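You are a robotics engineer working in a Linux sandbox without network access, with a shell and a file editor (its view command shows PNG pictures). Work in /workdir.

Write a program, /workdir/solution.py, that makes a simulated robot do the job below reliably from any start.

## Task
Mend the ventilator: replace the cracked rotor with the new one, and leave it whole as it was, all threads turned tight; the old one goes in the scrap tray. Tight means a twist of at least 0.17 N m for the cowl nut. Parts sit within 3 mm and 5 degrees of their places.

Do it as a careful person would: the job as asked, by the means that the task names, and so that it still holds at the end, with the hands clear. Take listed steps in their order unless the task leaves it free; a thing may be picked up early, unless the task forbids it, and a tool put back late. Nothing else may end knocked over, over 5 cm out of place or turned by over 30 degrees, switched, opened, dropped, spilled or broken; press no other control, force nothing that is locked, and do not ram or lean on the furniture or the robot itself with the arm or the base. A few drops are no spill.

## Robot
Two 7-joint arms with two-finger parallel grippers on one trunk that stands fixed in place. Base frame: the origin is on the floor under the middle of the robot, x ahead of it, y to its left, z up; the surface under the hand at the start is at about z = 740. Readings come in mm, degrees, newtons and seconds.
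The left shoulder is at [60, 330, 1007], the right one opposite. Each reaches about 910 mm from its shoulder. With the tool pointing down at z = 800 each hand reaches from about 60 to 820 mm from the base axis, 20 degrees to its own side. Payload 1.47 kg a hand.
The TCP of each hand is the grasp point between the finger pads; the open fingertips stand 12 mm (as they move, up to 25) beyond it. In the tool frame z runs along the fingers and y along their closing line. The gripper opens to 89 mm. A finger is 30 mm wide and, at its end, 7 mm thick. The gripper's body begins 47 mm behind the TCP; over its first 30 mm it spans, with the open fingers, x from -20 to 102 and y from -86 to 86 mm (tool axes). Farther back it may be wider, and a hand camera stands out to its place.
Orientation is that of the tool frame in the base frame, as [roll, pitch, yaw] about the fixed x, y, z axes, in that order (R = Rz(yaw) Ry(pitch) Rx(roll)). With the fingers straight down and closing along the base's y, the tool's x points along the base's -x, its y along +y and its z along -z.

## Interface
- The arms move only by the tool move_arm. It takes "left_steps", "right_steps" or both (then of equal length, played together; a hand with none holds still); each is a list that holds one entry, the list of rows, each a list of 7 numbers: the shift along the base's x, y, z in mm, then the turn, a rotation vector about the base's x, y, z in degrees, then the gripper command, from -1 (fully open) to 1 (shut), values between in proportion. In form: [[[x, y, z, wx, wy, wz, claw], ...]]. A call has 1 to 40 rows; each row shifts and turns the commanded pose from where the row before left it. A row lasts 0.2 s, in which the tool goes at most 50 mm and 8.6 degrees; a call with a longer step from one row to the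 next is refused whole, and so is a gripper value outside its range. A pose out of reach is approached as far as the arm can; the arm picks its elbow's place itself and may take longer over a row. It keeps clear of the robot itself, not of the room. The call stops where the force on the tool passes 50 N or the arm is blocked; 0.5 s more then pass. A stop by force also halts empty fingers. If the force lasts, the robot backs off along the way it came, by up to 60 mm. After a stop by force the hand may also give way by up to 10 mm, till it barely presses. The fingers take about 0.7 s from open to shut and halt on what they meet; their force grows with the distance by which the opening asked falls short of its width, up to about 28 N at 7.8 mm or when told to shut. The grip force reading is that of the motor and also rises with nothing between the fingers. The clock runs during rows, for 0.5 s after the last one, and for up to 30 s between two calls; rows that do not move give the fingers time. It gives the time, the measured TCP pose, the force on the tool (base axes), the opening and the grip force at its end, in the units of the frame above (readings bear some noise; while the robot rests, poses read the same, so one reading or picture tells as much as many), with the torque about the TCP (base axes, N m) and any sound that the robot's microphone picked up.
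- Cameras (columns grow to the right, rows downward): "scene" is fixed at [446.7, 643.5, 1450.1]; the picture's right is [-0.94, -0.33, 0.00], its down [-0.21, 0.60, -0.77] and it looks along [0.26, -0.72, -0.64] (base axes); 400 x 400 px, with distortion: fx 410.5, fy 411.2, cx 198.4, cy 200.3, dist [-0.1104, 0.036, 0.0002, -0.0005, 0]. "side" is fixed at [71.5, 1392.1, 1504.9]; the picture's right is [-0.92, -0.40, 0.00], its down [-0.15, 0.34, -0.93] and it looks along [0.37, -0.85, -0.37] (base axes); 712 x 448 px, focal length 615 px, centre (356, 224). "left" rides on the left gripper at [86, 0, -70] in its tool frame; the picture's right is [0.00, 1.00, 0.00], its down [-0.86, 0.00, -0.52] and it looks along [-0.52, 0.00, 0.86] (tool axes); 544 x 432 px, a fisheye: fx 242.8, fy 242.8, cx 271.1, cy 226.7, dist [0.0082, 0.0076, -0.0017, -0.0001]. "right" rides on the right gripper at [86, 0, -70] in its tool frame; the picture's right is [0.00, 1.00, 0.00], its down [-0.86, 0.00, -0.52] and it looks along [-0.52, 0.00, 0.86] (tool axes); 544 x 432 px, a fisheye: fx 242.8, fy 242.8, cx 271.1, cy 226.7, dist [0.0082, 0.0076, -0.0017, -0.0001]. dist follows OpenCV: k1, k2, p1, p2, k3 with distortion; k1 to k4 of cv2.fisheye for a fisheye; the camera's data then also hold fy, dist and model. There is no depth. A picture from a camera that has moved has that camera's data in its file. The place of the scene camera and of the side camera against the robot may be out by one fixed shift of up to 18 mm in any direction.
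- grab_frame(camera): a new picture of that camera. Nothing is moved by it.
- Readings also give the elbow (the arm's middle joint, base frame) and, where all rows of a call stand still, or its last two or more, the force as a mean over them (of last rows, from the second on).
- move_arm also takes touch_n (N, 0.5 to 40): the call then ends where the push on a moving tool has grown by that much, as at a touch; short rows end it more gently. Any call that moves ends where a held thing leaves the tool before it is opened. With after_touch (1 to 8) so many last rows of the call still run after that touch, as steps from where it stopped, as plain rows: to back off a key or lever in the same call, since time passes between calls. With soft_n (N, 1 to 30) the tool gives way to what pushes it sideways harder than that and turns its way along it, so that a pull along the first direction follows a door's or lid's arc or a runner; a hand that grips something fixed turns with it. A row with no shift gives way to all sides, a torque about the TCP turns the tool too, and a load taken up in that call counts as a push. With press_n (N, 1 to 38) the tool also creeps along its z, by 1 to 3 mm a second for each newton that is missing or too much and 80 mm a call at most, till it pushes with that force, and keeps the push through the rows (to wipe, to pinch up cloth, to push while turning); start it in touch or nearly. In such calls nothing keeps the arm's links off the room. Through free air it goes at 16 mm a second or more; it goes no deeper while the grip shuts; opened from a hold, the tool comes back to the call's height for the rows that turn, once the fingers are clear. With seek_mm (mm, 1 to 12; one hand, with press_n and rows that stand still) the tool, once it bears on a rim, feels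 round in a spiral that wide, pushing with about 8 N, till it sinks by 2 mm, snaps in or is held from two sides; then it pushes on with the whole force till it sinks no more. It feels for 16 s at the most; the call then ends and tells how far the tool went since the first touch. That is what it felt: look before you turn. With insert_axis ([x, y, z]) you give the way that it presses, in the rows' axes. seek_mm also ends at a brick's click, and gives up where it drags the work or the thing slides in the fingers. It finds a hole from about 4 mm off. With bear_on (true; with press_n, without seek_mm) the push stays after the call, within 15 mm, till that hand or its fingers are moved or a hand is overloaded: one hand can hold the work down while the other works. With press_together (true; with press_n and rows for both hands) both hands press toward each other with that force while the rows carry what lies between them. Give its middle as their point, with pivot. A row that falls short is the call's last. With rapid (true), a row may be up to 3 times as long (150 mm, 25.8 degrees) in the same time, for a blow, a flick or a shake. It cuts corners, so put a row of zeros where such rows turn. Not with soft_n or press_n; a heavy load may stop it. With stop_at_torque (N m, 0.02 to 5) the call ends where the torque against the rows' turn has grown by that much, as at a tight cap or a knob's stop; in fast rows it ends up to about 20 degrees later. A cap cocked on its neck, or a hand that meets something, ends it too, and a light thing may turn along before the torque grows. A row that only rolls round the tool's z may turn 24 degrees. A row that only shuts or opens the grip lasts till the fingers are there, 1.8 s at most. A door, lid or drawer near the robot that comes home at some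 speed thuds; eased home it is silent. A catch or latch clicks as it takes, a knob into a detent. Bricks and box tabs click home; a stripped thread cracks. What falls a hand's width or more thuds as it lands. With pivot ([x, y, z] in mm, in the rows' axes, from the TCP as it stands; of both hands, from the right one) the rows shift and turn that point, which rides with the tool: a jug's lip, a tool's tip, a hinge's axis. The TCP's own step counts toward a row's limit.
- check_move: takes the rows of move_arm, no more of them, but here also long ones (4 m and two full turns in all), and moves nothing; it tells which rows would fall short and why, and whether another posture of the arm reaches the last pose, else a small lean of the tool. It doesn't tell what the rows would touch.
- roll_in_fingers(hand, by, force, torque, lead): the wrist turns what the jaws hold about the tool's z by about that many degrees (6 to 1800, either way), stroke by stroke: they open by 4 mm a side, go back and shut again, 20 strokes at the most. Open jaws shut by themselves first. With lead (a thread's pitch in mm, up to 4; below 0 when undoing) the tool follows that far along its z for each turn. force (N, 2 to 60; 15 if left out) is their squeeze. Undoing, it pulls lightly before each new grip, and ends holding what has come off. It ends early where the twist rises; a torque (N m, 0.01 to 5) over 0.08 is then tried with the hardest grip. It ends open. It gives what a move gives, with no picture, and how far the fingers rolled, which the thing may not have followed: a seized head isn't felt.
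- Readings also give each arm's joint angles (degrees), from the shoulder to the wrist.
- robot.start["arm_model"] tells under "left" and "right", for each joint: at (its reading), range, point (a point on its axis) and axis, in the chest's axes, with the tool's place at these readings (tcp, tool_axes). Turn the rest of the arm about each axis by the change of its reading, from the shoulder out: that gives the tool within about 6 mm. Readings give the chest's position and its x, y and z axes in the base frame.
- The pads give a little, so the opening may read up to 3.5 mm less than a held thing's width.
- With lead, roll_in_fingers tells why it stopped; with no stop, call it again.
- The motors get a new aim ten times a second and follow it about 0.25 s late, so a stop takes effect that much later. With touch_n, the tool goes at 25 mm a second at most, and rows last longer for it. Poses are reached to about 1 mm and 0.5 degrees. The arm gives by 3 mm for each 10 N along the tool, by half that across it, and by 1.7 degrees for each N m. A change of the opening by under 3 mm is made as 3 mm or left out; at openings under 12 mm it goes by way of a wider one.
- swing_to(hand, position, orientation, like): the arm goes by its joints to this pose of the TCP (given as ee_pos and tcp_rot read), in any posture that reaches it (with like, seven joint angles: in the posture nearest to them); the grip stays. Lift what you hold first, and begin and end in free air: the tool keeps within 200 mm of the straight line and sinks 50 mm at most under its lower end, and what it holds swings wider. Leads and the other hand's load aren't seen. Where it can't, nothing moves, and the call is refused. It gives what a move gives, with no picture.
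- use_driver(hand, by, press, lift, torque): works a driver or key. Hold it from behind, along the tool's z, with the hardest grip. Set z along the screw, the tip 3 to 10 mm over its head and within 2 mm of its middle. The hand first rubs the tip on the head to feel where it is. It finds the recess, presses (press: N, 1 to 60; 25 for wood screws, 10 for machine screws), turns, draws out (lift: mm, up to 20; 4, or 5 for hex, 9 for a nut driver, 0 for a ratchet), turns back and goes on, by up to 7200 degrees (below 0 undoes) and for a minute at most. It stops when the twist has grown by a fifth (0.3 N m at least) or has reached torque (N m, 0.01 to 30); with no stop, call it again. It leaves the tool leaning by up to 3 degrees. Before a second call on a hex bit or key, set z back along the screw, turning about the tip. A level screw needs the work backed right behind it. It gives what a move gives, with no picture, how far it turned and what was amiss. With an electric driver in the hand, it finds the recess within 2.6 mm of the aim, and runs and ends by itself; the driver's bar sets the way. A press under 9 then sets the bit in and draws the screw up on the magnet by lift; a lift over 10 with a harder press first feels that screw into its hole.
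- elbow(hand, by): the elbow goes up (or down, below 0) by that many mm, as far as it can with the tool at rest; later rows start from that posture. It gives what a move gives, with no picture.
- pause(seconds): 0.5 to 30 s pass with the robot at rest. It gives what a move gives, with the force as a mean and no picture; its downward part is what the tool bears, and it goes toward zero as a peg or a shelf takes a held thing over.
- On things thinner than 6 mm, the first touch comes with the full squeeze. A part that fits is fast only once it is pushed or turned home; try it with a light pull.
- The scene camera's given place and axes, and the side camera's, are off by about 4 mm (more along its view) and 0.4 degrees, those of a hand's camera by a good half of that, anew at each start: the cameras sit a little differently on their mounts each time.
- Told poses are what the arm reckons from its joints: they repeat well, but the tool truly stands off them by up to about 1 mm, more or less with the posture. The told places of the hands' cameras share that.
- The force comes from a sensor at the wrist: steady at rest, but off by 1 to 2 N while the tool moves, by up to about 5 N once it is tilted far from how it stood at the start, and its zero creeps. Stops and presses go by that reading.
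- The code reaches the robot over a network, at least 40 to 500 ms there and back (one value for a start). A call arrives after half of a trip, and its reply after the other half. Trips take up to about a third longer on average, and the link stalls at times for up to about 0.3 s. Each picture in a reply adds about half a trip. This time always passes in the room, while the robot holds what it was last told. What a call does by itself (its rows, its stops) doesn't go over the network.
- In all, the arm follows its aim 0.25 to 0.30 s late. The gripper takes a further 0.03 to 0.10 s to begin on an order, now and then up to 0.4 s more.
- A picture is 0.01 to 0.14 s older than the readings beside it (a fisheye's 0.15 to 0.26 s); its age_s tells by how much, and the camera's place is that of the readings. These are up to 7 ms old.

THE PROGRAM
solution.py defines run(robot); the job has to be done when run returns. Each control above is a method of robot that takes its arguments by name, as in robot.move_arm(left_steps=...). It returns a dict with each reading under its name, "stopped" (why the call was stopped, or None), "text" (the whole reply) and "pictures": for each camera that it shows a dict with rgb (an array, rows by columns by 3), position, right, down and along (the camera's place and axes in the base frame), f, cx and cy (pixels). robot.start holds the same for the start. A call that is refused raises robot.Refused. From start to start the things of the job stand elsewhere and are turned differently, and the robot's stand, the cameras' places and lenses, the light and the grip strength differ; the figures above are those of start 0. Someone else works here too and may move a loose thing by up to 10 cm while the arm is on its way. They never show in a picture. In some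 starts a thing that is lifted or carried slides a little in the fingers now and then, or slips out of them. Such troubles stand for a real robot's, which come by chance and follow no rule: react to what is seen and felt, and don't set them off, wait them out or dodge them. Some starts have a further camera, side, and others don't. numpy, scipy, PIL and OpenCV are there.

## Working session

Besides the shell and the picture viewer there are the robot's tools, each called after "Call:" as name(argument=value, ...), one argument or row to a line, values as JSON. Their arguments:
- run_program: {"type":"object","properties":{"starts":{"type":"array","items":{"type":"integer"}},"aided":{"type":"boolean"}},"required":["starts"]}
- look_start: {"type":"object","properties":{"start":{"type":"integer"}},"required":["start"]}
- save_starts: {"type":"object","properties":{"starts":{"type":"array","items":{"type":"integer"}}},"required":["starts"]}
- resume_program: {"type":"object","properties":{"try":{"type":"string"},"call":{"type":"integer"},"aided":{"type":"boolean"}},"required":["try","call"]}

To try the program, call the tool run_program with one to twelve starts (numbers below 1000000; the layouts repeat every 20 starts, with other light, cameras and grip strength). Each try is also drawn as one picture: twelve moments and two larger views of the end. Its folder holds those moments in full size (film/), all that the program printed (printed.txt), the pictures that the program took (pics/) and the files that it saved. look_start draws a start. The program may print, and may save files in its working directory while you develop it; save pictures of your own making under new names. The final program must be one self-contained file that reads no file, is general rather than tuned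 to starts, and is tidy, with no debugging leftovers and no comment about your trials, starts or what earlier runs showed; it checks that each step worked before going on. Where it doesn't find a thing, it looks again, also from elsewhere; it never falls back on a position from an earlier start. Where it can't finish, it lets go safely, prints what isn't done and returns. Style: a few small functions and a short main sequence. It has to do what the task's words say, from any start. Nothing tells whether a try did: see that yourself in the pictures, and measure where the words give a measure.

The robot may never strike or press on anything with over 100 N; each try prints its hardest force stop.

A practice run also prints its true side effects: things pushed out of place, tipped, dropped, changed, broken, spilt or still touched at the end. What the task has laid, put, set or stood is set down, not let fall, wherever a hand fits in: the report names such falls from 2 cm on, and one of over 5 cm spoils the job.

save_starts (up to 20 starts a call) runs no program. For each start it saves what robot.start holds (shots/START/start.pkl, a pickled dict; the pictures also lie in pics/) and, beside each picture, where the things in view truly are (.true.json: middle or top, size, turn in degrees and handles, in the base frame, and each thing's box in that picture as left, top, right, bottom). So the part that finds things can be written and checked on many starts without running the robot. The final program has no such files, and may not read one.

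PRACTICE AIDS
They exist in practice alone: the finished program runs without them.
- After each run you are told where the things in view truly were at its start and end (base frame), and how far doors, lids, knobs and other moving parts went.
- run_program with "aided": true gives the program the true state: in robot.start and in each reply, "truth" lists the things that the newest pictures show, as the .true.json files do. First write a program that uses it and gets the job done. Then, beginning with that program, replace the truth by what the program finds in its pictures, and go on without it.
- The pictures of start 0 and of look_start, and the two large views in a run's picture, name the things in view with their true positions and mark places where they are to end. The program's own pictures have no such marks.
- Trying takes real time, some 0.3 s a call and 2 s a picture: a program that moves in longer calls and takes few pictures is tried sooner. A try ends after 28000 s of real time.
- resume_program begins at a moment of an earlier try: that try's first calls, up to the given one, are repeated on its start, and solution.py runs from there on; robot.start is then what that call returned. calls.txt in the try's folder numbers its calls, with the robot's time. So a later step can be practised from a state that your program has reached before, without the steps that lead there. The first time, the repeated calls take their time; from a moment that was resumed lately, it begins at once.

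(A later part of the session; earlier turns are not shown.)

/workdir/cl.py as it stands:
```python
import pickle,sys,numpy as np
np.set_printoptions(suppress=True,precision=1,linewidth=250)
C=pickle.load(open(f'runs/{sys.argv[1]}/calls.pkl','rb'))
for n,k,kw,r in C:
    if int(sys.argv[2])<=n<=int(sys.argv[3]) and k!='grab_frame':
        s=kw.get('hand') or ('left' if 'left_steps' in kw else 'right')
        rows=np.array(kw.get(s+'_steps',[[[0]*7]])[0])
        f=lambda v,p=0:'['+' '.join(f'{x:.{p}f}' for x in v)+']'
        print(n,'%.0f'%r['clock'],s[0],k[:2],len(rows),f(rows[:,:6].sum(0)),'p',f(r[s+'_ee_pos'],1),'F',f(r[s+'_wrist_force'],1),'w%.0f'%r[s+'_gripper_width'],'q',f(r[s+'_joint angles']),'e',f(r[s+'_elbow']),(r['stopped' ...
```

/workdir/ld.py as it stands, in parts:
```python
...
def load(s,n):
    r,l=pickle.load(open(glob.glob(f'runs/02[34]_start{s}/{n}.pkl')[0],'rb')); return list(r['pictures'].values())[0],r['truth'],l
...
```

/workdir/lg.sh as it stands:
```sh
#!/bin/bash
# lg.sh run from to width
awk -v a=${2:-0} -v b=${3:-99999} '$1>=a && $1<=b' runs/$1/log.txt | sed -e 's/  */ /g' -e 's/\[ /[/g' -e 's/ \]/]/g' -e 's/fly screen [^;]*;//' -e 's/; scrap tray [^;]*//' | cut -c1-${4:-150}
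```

```bash
cd /workdir && cat > cr.py <<'E'
import pickle,sys,numpy as np
C=pickle.load(open(f'runs/{sys.argv[1]}/calls.pkl','rb'))
f=lambda v,p=0:'['+' '.join(f'{x:.{p}f}' for x in v)+']'
for n,k,kw,r in C:
    if int(sys.argv[2])<=n<=int(sys.argv[3]) and k!='grab_frame':
        m=kw.get('hand') or ('left' if 'left_steps' in kw else 'right'); s='right'
        print(n,m[0],'R p',f(r[s+'_ee_pos'],1),'F',f(r[s+'_wrist_force'],1),'q',f(r[s+'_joint angles'],1),'e',f(r[s+'_elbow']),'STOP' if r['stopped'] else '')
        if len(sys.argv)>4 and n==int(sys.argv[3]): print(r['text'][:900])
E
python3 cr.py 027_start142 463 471 t; echo; python3 cr.py 027_start144 357 365; echo;  python3 cr.py 027_start145 125 133; echo;  python3 cr.py 027_start147 195 199
```

```text
463 l R p [463.3 134.4 765.6] F [-0.1 -0.1 13.6] q [9.4 44.5 43.9 117.0 -135.5 39.3 -144.5] e [283 -256 1189] 
464 l R p [463.3 134.4 765.6] F [-0.2 -0.1 13.7] q [9.4 44.5 43.9 117.0 -135.5 39.3 -144.5] e [283 -256 1189] 
465 l R p [463.3 134.4 765.6] F [-0.2 -0.1 13.6] q [9.4 44.5 43.9 117.0 -135.5 39.3 -144.5] e [283 -256 1189] 
466 l R p [463.3 134.4 765.6] F [-0.2 -0.1 13.6] q [9.4 44.5 43.9 117.0 -135.5 39.3 -144.5] e [283 -256 1189] 
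467 l R p [463.2 134.3 765.8] F [0.2 0.7 0.8] q [9.5 44.4 43.7 117.1 -135.5 39.3 -144.3] e [283 -256 1190] STOP
468 l R p [463.2 134.4 765.7] F [0.5 0.8 0.3] q [9.5 44.4 43.7 117.0 -135.5 39.3 -144.3] e [283 -256 1190] STOP
469 l R p [463.1 134.3 765.7] F [0.4 1.0 0.2] q [9.5 44.4 43.7 117.1 -135.5 39.3 -144.3] e [283 -256 1190] 
470 l R p [462.8 134.2 766.1] F [0.6 0.6 1.4] q [9.5 44.3 43.8 117.2 -135.8 39.4 -144.0] e [283 -256 1190] STOP
471 r R p [463.4 134.1 772.7] F [0.2 1.0 -0.1] q [9.4 43.2 43.7 117.0 -133.3 38.0 -146.0] e [279 -257 1195] 
clock: 1018.8
left_ee_pos: [515.0, 239.6, 831.6]
left_tcp_rot: [-179.8, 0.0, -66.4]
left_wrist_force: [-0.4, 0.3, 0.0]
left_wrist_torque: [-0.03, -0.07, 0.0]
left_gripper_width: 24.1
left_gripper_force: 27.7
left_joint angles: [-1.9, 10.6, 13.4, 128.7, -3.9, 40.8, -52.2]
left_elbow: [163.9, 321.0, 1286.0]
right_ee_pos: [463.4, 134.1, 772.7]
right_tcp_rot: [-129.8, -0.3, -57.8]
right_wrist_force: [0.2, 1.0, -0.1]
right_wrist_torque: [-0.11, 0.03, -0.1]
right_gripper_width: 0.0
right_gripper_force: 0.1
right_joint angles: [9.4, 43.2, 43.7, 117.0, -133.3, 38.0, -146.0]
right_elbow: [279.0, -257.0, 1195.0]
right joints allow a turn about the tool's z of: [360.0, -120.0]
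chest position: [0.1, 0.1, 1007.0]
chest axes: [[1.0, 0.0, 0.0], [0.0, 1.0, 0.0], [0.0, 0.0, 1.0]]
stops so far: 1, the hardest at 50 N

357 l R p [457.0 127.9 764.9] F [-1.4 -1.9 16.1] q [8.7 43.6 44.3 118.9 -135.9 39.8 -143.5] e [281 -259 1193] 
358 l R p [457.0 127.9 764.9] F [-1.4 -1.6 16.1] q [8.7 43.6 44.3 118.9 -135.9 39.8 -143.5] e [281 -259 1193] 
359 l R p [457.0 127.9 764.9] F [-1.2 -1.2 15.2] q [8.7 43.6 44.3 118.9 -135.9 39.8 -143.5] e [281 -259 1193] 
360 l R p [457.0 127.9 764.9] F [-1.5 -2.1 15.9] q [8.7 43.6 44.3 118.9 -135.9 39.8 -143.5] e [281 -259 1193] 
361 l R p [457.0 127.9 764.9] F [-1.2 -1.6 16.1] q [8.7 43.6 44.3 118.9 -135.9 39.8 -143.5] e [281 -259 1193] 
362 l R p [457.0 127.9 764.9] F [-1.9 -2.2 16.3] q [8.7 43.6 44.3 118.9 -135.9 39.8 -143.5] e [281 -259 1193] 
363 l R p [457.0 127.9 764.9] F [-1.5 -1.8 15.8] q [8.7 43.6 44.3 118.9 -135.9 39.8 -143.5] e [281 -259 1193] 
364 l R p [457.5 128.0 765.2] F [-0.4 -1.1 2.1] q [8.9 43.5 44.1 118.8 -135.9 39.8 -143.3] e [281 -258 1194] STOP
365 r R p [457.5 128.4 772.3] F [0.0 -0.5 -0.1] q [8.9 42.2 44.1 118.7 -133.2 38.3 -145.3] e [276 -259 1199] 

125 l R p [531.5 214.6 765.2] F [-1.0 0.6 13.6] q [40.9 50.6 13.9 89.1 -108.0 29.7 -149.8] e [247 -151 1154] 
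126 l R p [531.5 214.6 765.2] F [-1.0 0.6 13.6] q [40.9 50.6 13.9 89.1 -107.9 29.8 -149.8] e [247 -151 1154] 
127 l R p [531.5 214.6 765.2] F [-0.9 0.6 13.5] q [40.9 50.6 13.9 89.0 -107.9 29.8 -149.8] e [247 -151 1154] 
128 l R p [531.4 214.6 765.2] F [-0.7 1.0 13.3] q [40.9 50.6 13.9 89.1 -108.0 29.7 -149.8] e [247 -151 1154] 
129 l R p [531.4 214.6 765.2] F [-1.0 0.5 13.5] q [40.9 50.6 13.8 89.1 -108.0 29.7 -149.8] e [247 -151 1154] 
130 l R p [531.4 214.6 765.2] F [-0.6 1.1 13.1] q [40.9 50.6 13.9 89.1 -108.0 29.7 -149.8] e [247 -151 1154] 
131 l R p [531.4 214.6 765.2] F [-1.0 0.6 13.5] q [40.9 50.6 13.9 89.1 -108.0 29.7 -149.8] e [247 -151 1154] 
132 l R p [531.0 214.6 765.5] F [-1.9 0.3 0.7] q [41.0 50.5 13.8 89.1 -107.1 29.6 -150.6] e [247 -151 1154] STOP
133 l R p [531.3 214.2 765.4] F [-2.4 0.6 0.8] q [40.9 50.5 13.8 89.1 -107.1 29.5 -150.7] e [247 -151 1154] 

195 r R p [502.9 167.3 806.7] F [3.6 4.0 24.9] q [20.9 40.7 32.6 110.4 -145.1 38.3 -39.5] e [260 -223 1200] 
196 l R p [502.8 166.9 807.1] F [1.0 -0.4 1.6] q [20.8 40.6 32.6 110.6 -145.6 38.4 -38.6] e [260 -224 1201] STOP
197 l R p [502.8 167.0 807.3] F [1.3 -0.1 2.5] q [21.0 40.6 32.5 110.6 -145.2 38.4 -39.0] e [259 -223 1201] 
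198 r R p [502.2 167.7 815.9] F [1.4 0.3 0.0] q [21.6 39.2 32.2 110.8 -142.7 38.3 -41.0] e [254 -223 1206] 
199 r R p [489.5 155.7 821.7] F [1.4 -0.1 0.3] q [20.5 36.0 33.1 115.2 -143.9 39.3 -38.0] e [245 -230 1218] 
```

```bash
cd /workdir && python3 - <<'E'
import pickle
for s,n in ((142,470),(144,364),(145,132),(147,196)):
    C={c[0]:c for c in pickle.load(open(f'runs/027_start{s}/calls.pkl','rb'))}
    r=C[n][3]; print(s,r['stopped'],{k:v for k,v in C[n][2].items() if 'steps' not in k}, r['left_tcp_rot'],r['left_wrist_torque'],r['right_wrist_torque'],C[n-1][3]['right_wrist_torque'],r['right_gripper_force'],C[n-1][3]['clock'],r['clock'])
    print([l for l in r['text'].split('\n') if not l.startswith(('left_','right_','chest','clock'))][1:])
E
ls runs/027_start144/film; cat runs/027_start144/calls.txt | sed -n 362,366p | cut -c1-300
```

```text
142 stopped in row 16 (right hand): the force on the tool passed its limit at 50 N (the readings are from after the stop); the commanded pose is now the measured one {'stop_at_torque': 0.15} [-179.7, 0.1, -66.3] [0.06, -0.14, 0.0] [-0.08, 0.03, -0.08] [-0.1, 0.06, -0.09] 0.1 1013.0 1017.2
['stops so far: 1, the hardest at 50 N', 'stopped in row 16 (right hand): the force on the tool passed its limit at 50 N (the readings are from after the stop); the commanded pose is now the measured one']
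144 stopped in row 11 (right hand): the force on the tool passed its limit at 50 N (the readings are from after the stop); the commanded pose is now the measured one {'touch_n': 2} [179.4, -0.5, 128.1] [0.01, 0.06, 0.0] [0.08, 0.07, 0.06] [0.19, -0.07, 0.05] 0.0 634.0 636.7
['stops so far: 1, the hardest at 50 N', 'stopped in row 11 (right hand): the force on the tool passed its limit at 50 N (the readings are from after the stop); the commanded pose is now the measured one']
145 stopped in row 16 (right hand): the force on the tool passed its limit at 50 N (the readings are from after the stop); the commanded pose is now the measured one {} [-179.9, -0.1, 136.6] [-0.1, -0.08, 0.0] [0.06, -0.14, -0.02] [0.01, -0.29, -0.05] 0.0 251.2 255.0
['stops so far: 1, the hardest at 50 N', 'stopped in row 16 (right hand): the force on the tool passed its limit at 50 N (the readings are from after the stop); the commanded pose is now the measured one']
147 stopped in row 4 (right hand): the force on the tool passed its limit at 50 N (the readings are from after the stop); the commanded pose is now the measured one {} [179.4, -0.5, 32.7] [-0.03, -0.18, 0.0] [0.09, 0.11, 0.09] [0.87, 0.52, 0.04] 0.5 410.2 411.5
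['heard: pop', 'stops so far: 1, the hardest at 50 N', 'stopped in row 4 (right hand): the force on the tool passed its limit at 50 N (the readings are from after the stop); the commanded pose is now the measured one']
00_0s.png
01_37s.png
02_74s.png
03_119s.png
04_176s.png
05_244s.png
06_344s.png
07_473s.png
08_620s.png
09_767s.png
10_898s.png
11_1041s.png
362 633.2 s move_arm
363 634.0 s move_arm
364 636.7 s move_arm
365 638.0 s move_arm
366 639.3 s move_arm
```

```bash
cd /workdir && python3 cl.py 027_start143 47 51 26 | cut -c1-90; python3 cl.py 027_start150 55 58 26| cut -c1-90; cat > ev.py <<'E'
import pickle,sys,numpy as np
f=lambda v,p=0:'['+' '.join(f'{x:.{p}f}' for x in v)+']'
for run in sys.argv[1:]:
    C=pickle.load(open(f'runs/{run}/calls.pkl','rb')); out=[]; last=np.zeros(3); prev=None
    for n,k,kw,r in C:
        if k=='grab_frame': continue
        T={t['name']:t for t in r.get('truth',[])}
        if 'fly screen' in T and 'vent base' in T:
            a,b=T['fly screen'],T['vent base']
            d=np.r_[np.linalg.norm(np.array(a['centre'][:2])-b['centre'][:2]),(a['yaw']-b['yaw']+180)%360-180,a['tilt']]
            if abs(d-last).max()>1.9: out.append(f'{n}:scr{f(d)}'); last=d
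        if 'heard' in r['text']: out.append(f"{n}:{r['text'].split('heard: ')[1].split()[0]}@{prev['left_wrist_force'][2]:.0f}")
        prev=r
    print(run[-3:],*out)
E
python3 ev.py $(cd runs; ls -d 027*); ./lg.sh 027_start148 352 425 100 | cut -c1-75 | grep -v -e search -e locate | paste - - 
```

```text
47 89 l mo 1 [-1 0 -2 0 0 0] p [418.5 344.9 824.7] F [-0.3 -0.1 0.2] w38 q [12 -6 -15 150 
48 90 l mo 2 [0 0 0 0 0 0] p [418.2 344.9 824.8] F [-0.9 0.1 0.1] w24 q [12 -6 -15 150 -3 
49 94 l mo 16 [0 0 2 0 0 300] p [417.0 345.8 825.7] F [-1.8 3.0 0.0] w24 q [-10 -7 8 150 1
50 95 l mo 3 [1 0 1 0 -0 0] p [417.1 345.7 825.9] F [-1.0 3.2 -0.9] w24 q [-10 -7 8 150 1 
51 97 l mo 6 [-0 0 10 -0 -0 0] p [419.2 345.4 826.8] F [0.4 0.4 -1.9] w24 q [-10 -7 8 150 
55 108 l mo 2 [0 0 0 0 0 0] p [604.0 234.8 826.3] F [0.4 -1.2 0.7] w24 q [-18 29 31 107 -2
56 112 l mo 16 [0 0 2 0 0 300] p [603.2 237.2 827.2] F [-3.3 1.3 0.1] w24 q [29 27 -21 107
57 113 l mo 3 [1 -0 2 0 -0 0] p [603.3 237.2 827.2] F [-3.0 1.6 -0.9] w24 q [29 27 -21 107
58 114 l mo 6 [-0 0 10 -0 -0 0] p [605.4 235.2 828.3] F [0.2 -0.3 -0.6] w24 q [29 27 -21 1
140 203:pop@-19 205:scr[2 1 0]
141 192:pop@-16 193:scr[2 0 0] 295:snap@17
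142 202:pop@-14 205:scr[2 1 1] 344:snap@22 471:scr[1 -1 0]
143 220:scr[1 2 0] 220:pop@-16 271:snap@22 304:scr[2 0 0]
144 193:pop@-15 271:scr[2 0 0] 288:snap@27 364:scr[1 4 0] 488:scr[0 2 0]
145 226:pop@-16 229:scr[2 0 0] 310:snap@21
146 210:pop@-19 212:scr[2 1 0] 317:snap@22 419:scr[1 -1 0]
147 183:scr[2 0 0] 196:pop@-16 278:snap@26
148 198:pop@-16 200:scr[2 0 0] 280:snap@27 353:scr[1 3 0]
149 198:pop@-14 204:scr[2 1 0] 289:snap@26 370:scr[0 0 0]
150 217:pop@-16 226:scr[2 1 0]
151 196:pop@-15 197:scr[2 1 0] 282:snap@21 369:scr[0 0 0]
354 656 lower left [561.92 196.35 801.7]	356 662 roll -300 False yaw 15 push 5.3 twist -0.01 [561.66 196.31 800.6]
357 664 fast True -4.5 [562.93 195.73 802.]	364 678 roll -280 False yaw 35 push -0.2 twist -0.02 [562.82 196.46 798.4]
368 688 roll -280 False yaw 35 push 0.4 twist -0.02 [562.15 196.22 797.6]	374 700 roll -280 False yaw 35 push 2.7 twist 0.00 [562.52 196.66 798.9]
378 710 roll -280 False yaw 35 push 0.0 twist -0.03 [562.72 196.48 797.3]	383 720 roll -280 False yaw 35 push 0.2 twist -0.01 [562.47 196.1 799.7]
388 735 roll -280 False yaw 35 push -0.1 twist 0.03 [562.57 196.09 798.7]	392 746 roll -280 True yaw 133 push 0.1 twist -0.06 [561.83 196.43 797.]
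395 751 roll -2 False yaw 131 push 0.3 twist 0.21 [562.76 195.6 797.]	396 752 roll -2 False yaw 128 push 0.0 twist 0.20 [562.93 194.87 797.1]
397 754 roll -2 False yaw 126 push -0.2 twist 0.11 [562.75 195.12 797.5]	398 756 roll -2 False yaw 123 push 0.1 twist 0.16 [562.52 195.47 797.9]
399 758 roll -2 False yaw 121 push 0.1 twist 0.17 [562.74 195.33 797.8]	400 759 roll -2 False yaw 118 push 0.1 twist 0.22 [562.7 195.21 797.8]
401 760 roll -2 False yaw 116 push 0.3 twist 0.32 [562.82 195.17 797.6]	402 762 roll -2 False yaw 113 push 0.0 twist 0.39 [562.89 194.9 797.7]
406 767 vent [524.66 247.79] 126.7 base [524, 248, 771] y-54;  cowl [524, 2	413 777 take cowl nut [373.32 320.01 740.] [0.39 0. 28.1]
416 783 roll 200 False yaw 326 push 0.0 twist 0.00 [485.92 299.54 826.]	423 792 lower left [486.59 299.4 801.7]
425 799 roll -300 False yaw 26 push 2.9 twist 0.00 [487.21 298.81 801.1]	
```

```bash
cd /workdir && cat > tr.py <<'E'
import pickle,sys,numpy as np
C=pickle.load(open(f'runs/{sys.argv[1]}/calls.pkl','rb'))
f=lambda v,p=0:'['+' '.join(f'{x:.{p}f}' for x in v)+']'
for n,k,kw,r in C:
    if int(sys.argv[2])<=n<=int(sys.argv[3]):
        print(n,*[t['name'].split()[-1]+f(t['centre'])+'y%.0f'%t['yaw']+('t%d'%t['tilt'] if t.get('tilt') else '') for t in r['truth'] if 'centre' in t and any(a in t['name'] for a in sys.argv[4:])])
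E
python3 tr.py 027_start148 351 356 base screen 'vent cowl'; python3 tr.py 027_start144 362 365 base screen 'vent cowl';  python3 tr.py 027_start149 366 370 base screen 'vent cowl'; python3 - <<'E'
import pickle
C=pickle.load(open(f'/workdir/runs/027_start148/calls.pkl','rb'))
for t in C[352][3]['truth']: print(t)
E
```

```text
351 base[525 249 771]y-56 screen[524 249 768]y-57 cowl[526 249 795]y-56
352 base[525 249 771]y-56 screen[524 249 768]y-57 cowl[526 249 795]y-56
353 base[526 250 771]y-57 screen[526 251 768]y-54 cowl[526 250 795]y-57
354 base[526 250 771]y-57 screen[526 251 768]y-54 cowl[526 250 795]y-57
355 base[526 250 771]y-56 screen[526 251 768]y-54 cowl[526 250 795]y-57
356 base[526 250 771]y-57 screen[526 251 768]y-54 cowl[527 249 795]y-57
362 base[541 179 771]y-61 screen[539 179 768]y-61 cowl[541 179 795]y-61
363 base[541 179 771]y-61 screen[539 179 768]y-61 cowl[541 179 795]y-61
364 base[540 181 771]y-59 screen[540 180 768]y-55 cowl[541 182 795]y-59
365 base[540 181 771]y-59 screen[540 180 768]y-55 cowl[541 182 795]y-59
366 base[643 224 771]y-63 screen[642 223 768]y-63 cowl[643 224 795]y-63
367 base[643 224 771]y-63 screen[642 223 768]y-63 cowl[643 224 795]y-63
368 base[643 224 771]y-63 screen[643 223 768]y-63 cowl[644 224 795]y-63
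369 base[643 224 771]y-63 screen[643 223 768]y-63 cowl[644 224 795]y-63
370 base[643 223 771]y-64 screen[643 223 768]y-64 cowl[644 224 795]y-64
{'name': 'vent base', 'centre': [526.0, 250.0, 771.0], 'size': [180.0, 180.0, 63.0], 'yaw': -57.0, 'tilt': 0, 'foot_top_z': [740.0, 803.0]}
{'name': 'fly screen', 'centre': [526.0, 251.0, 768.0], 'size': [107.0, 107.0, 45.0], 'yaw': -54.0, 'tilt': 0, 'foot_top_z': [746.0, 791.0]}
{'name': 'vent cowl', 'centre': [526.0, 250.0, 795.0], 'size': [164.0, 164.0, 38.0], 'yaw': -57.0, 'tilt': 0, 'foot_top_z': [776.0, 814.0]}
{'name': 'rotor', 'centre': [525.0, 249.0, 777.0], 'size': [78.0, 82.0, 23.0], 'yaw': 45.0, 'tilt': 0, 'foot_top_z': [765.0, 788.0]}
{'name': 'cowl nut', 'centre': [373.0, 319.0, 747.0], 'size': [24.0, 24.0, 15.0], 'yaw': -171.0, 'tilt': 0, 'foot_top_z': [740.0, 755.0]}
{'name': 'cowl nut', 'centre': [561.0, 196.0, 809.0], 'size': [24.0, 24.0, 15.0], 'yaw': 0.0, 'tilt': 0, 'foot_top_z': [802.0, 817.0]}
{'name': 'cracked rotor', 'centre': [597.0, -161.0, 755.0], 'size': [78.0, 82.0, 23.0], 'yaw': -56.0, 'tilt': 0, 'foot_top_z': [744.0, 767.0]}
{'name': 'scrap', 'top': [595.0, -160.0, 744.0], 'size': [154.0, 124.0], 'yaw': -90.0}
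{'name': 'vent leaflet', 'centre': [803.0, 293.0, 873.0], 'size': [420.0, 193.0, 265.0], 'yaw': -90.0, 'tilt': 0, 'foot_top_z': [740.0, 1005.0]}
{'name': 'scrap tray', 'centre': [595.0, -160.0, 757.0], 'size': [160.0, 130.0, 35.0], 'yaw': -90.0, 'tilt': 0, 'foot_top_z': [740.0, 775.0]}
```

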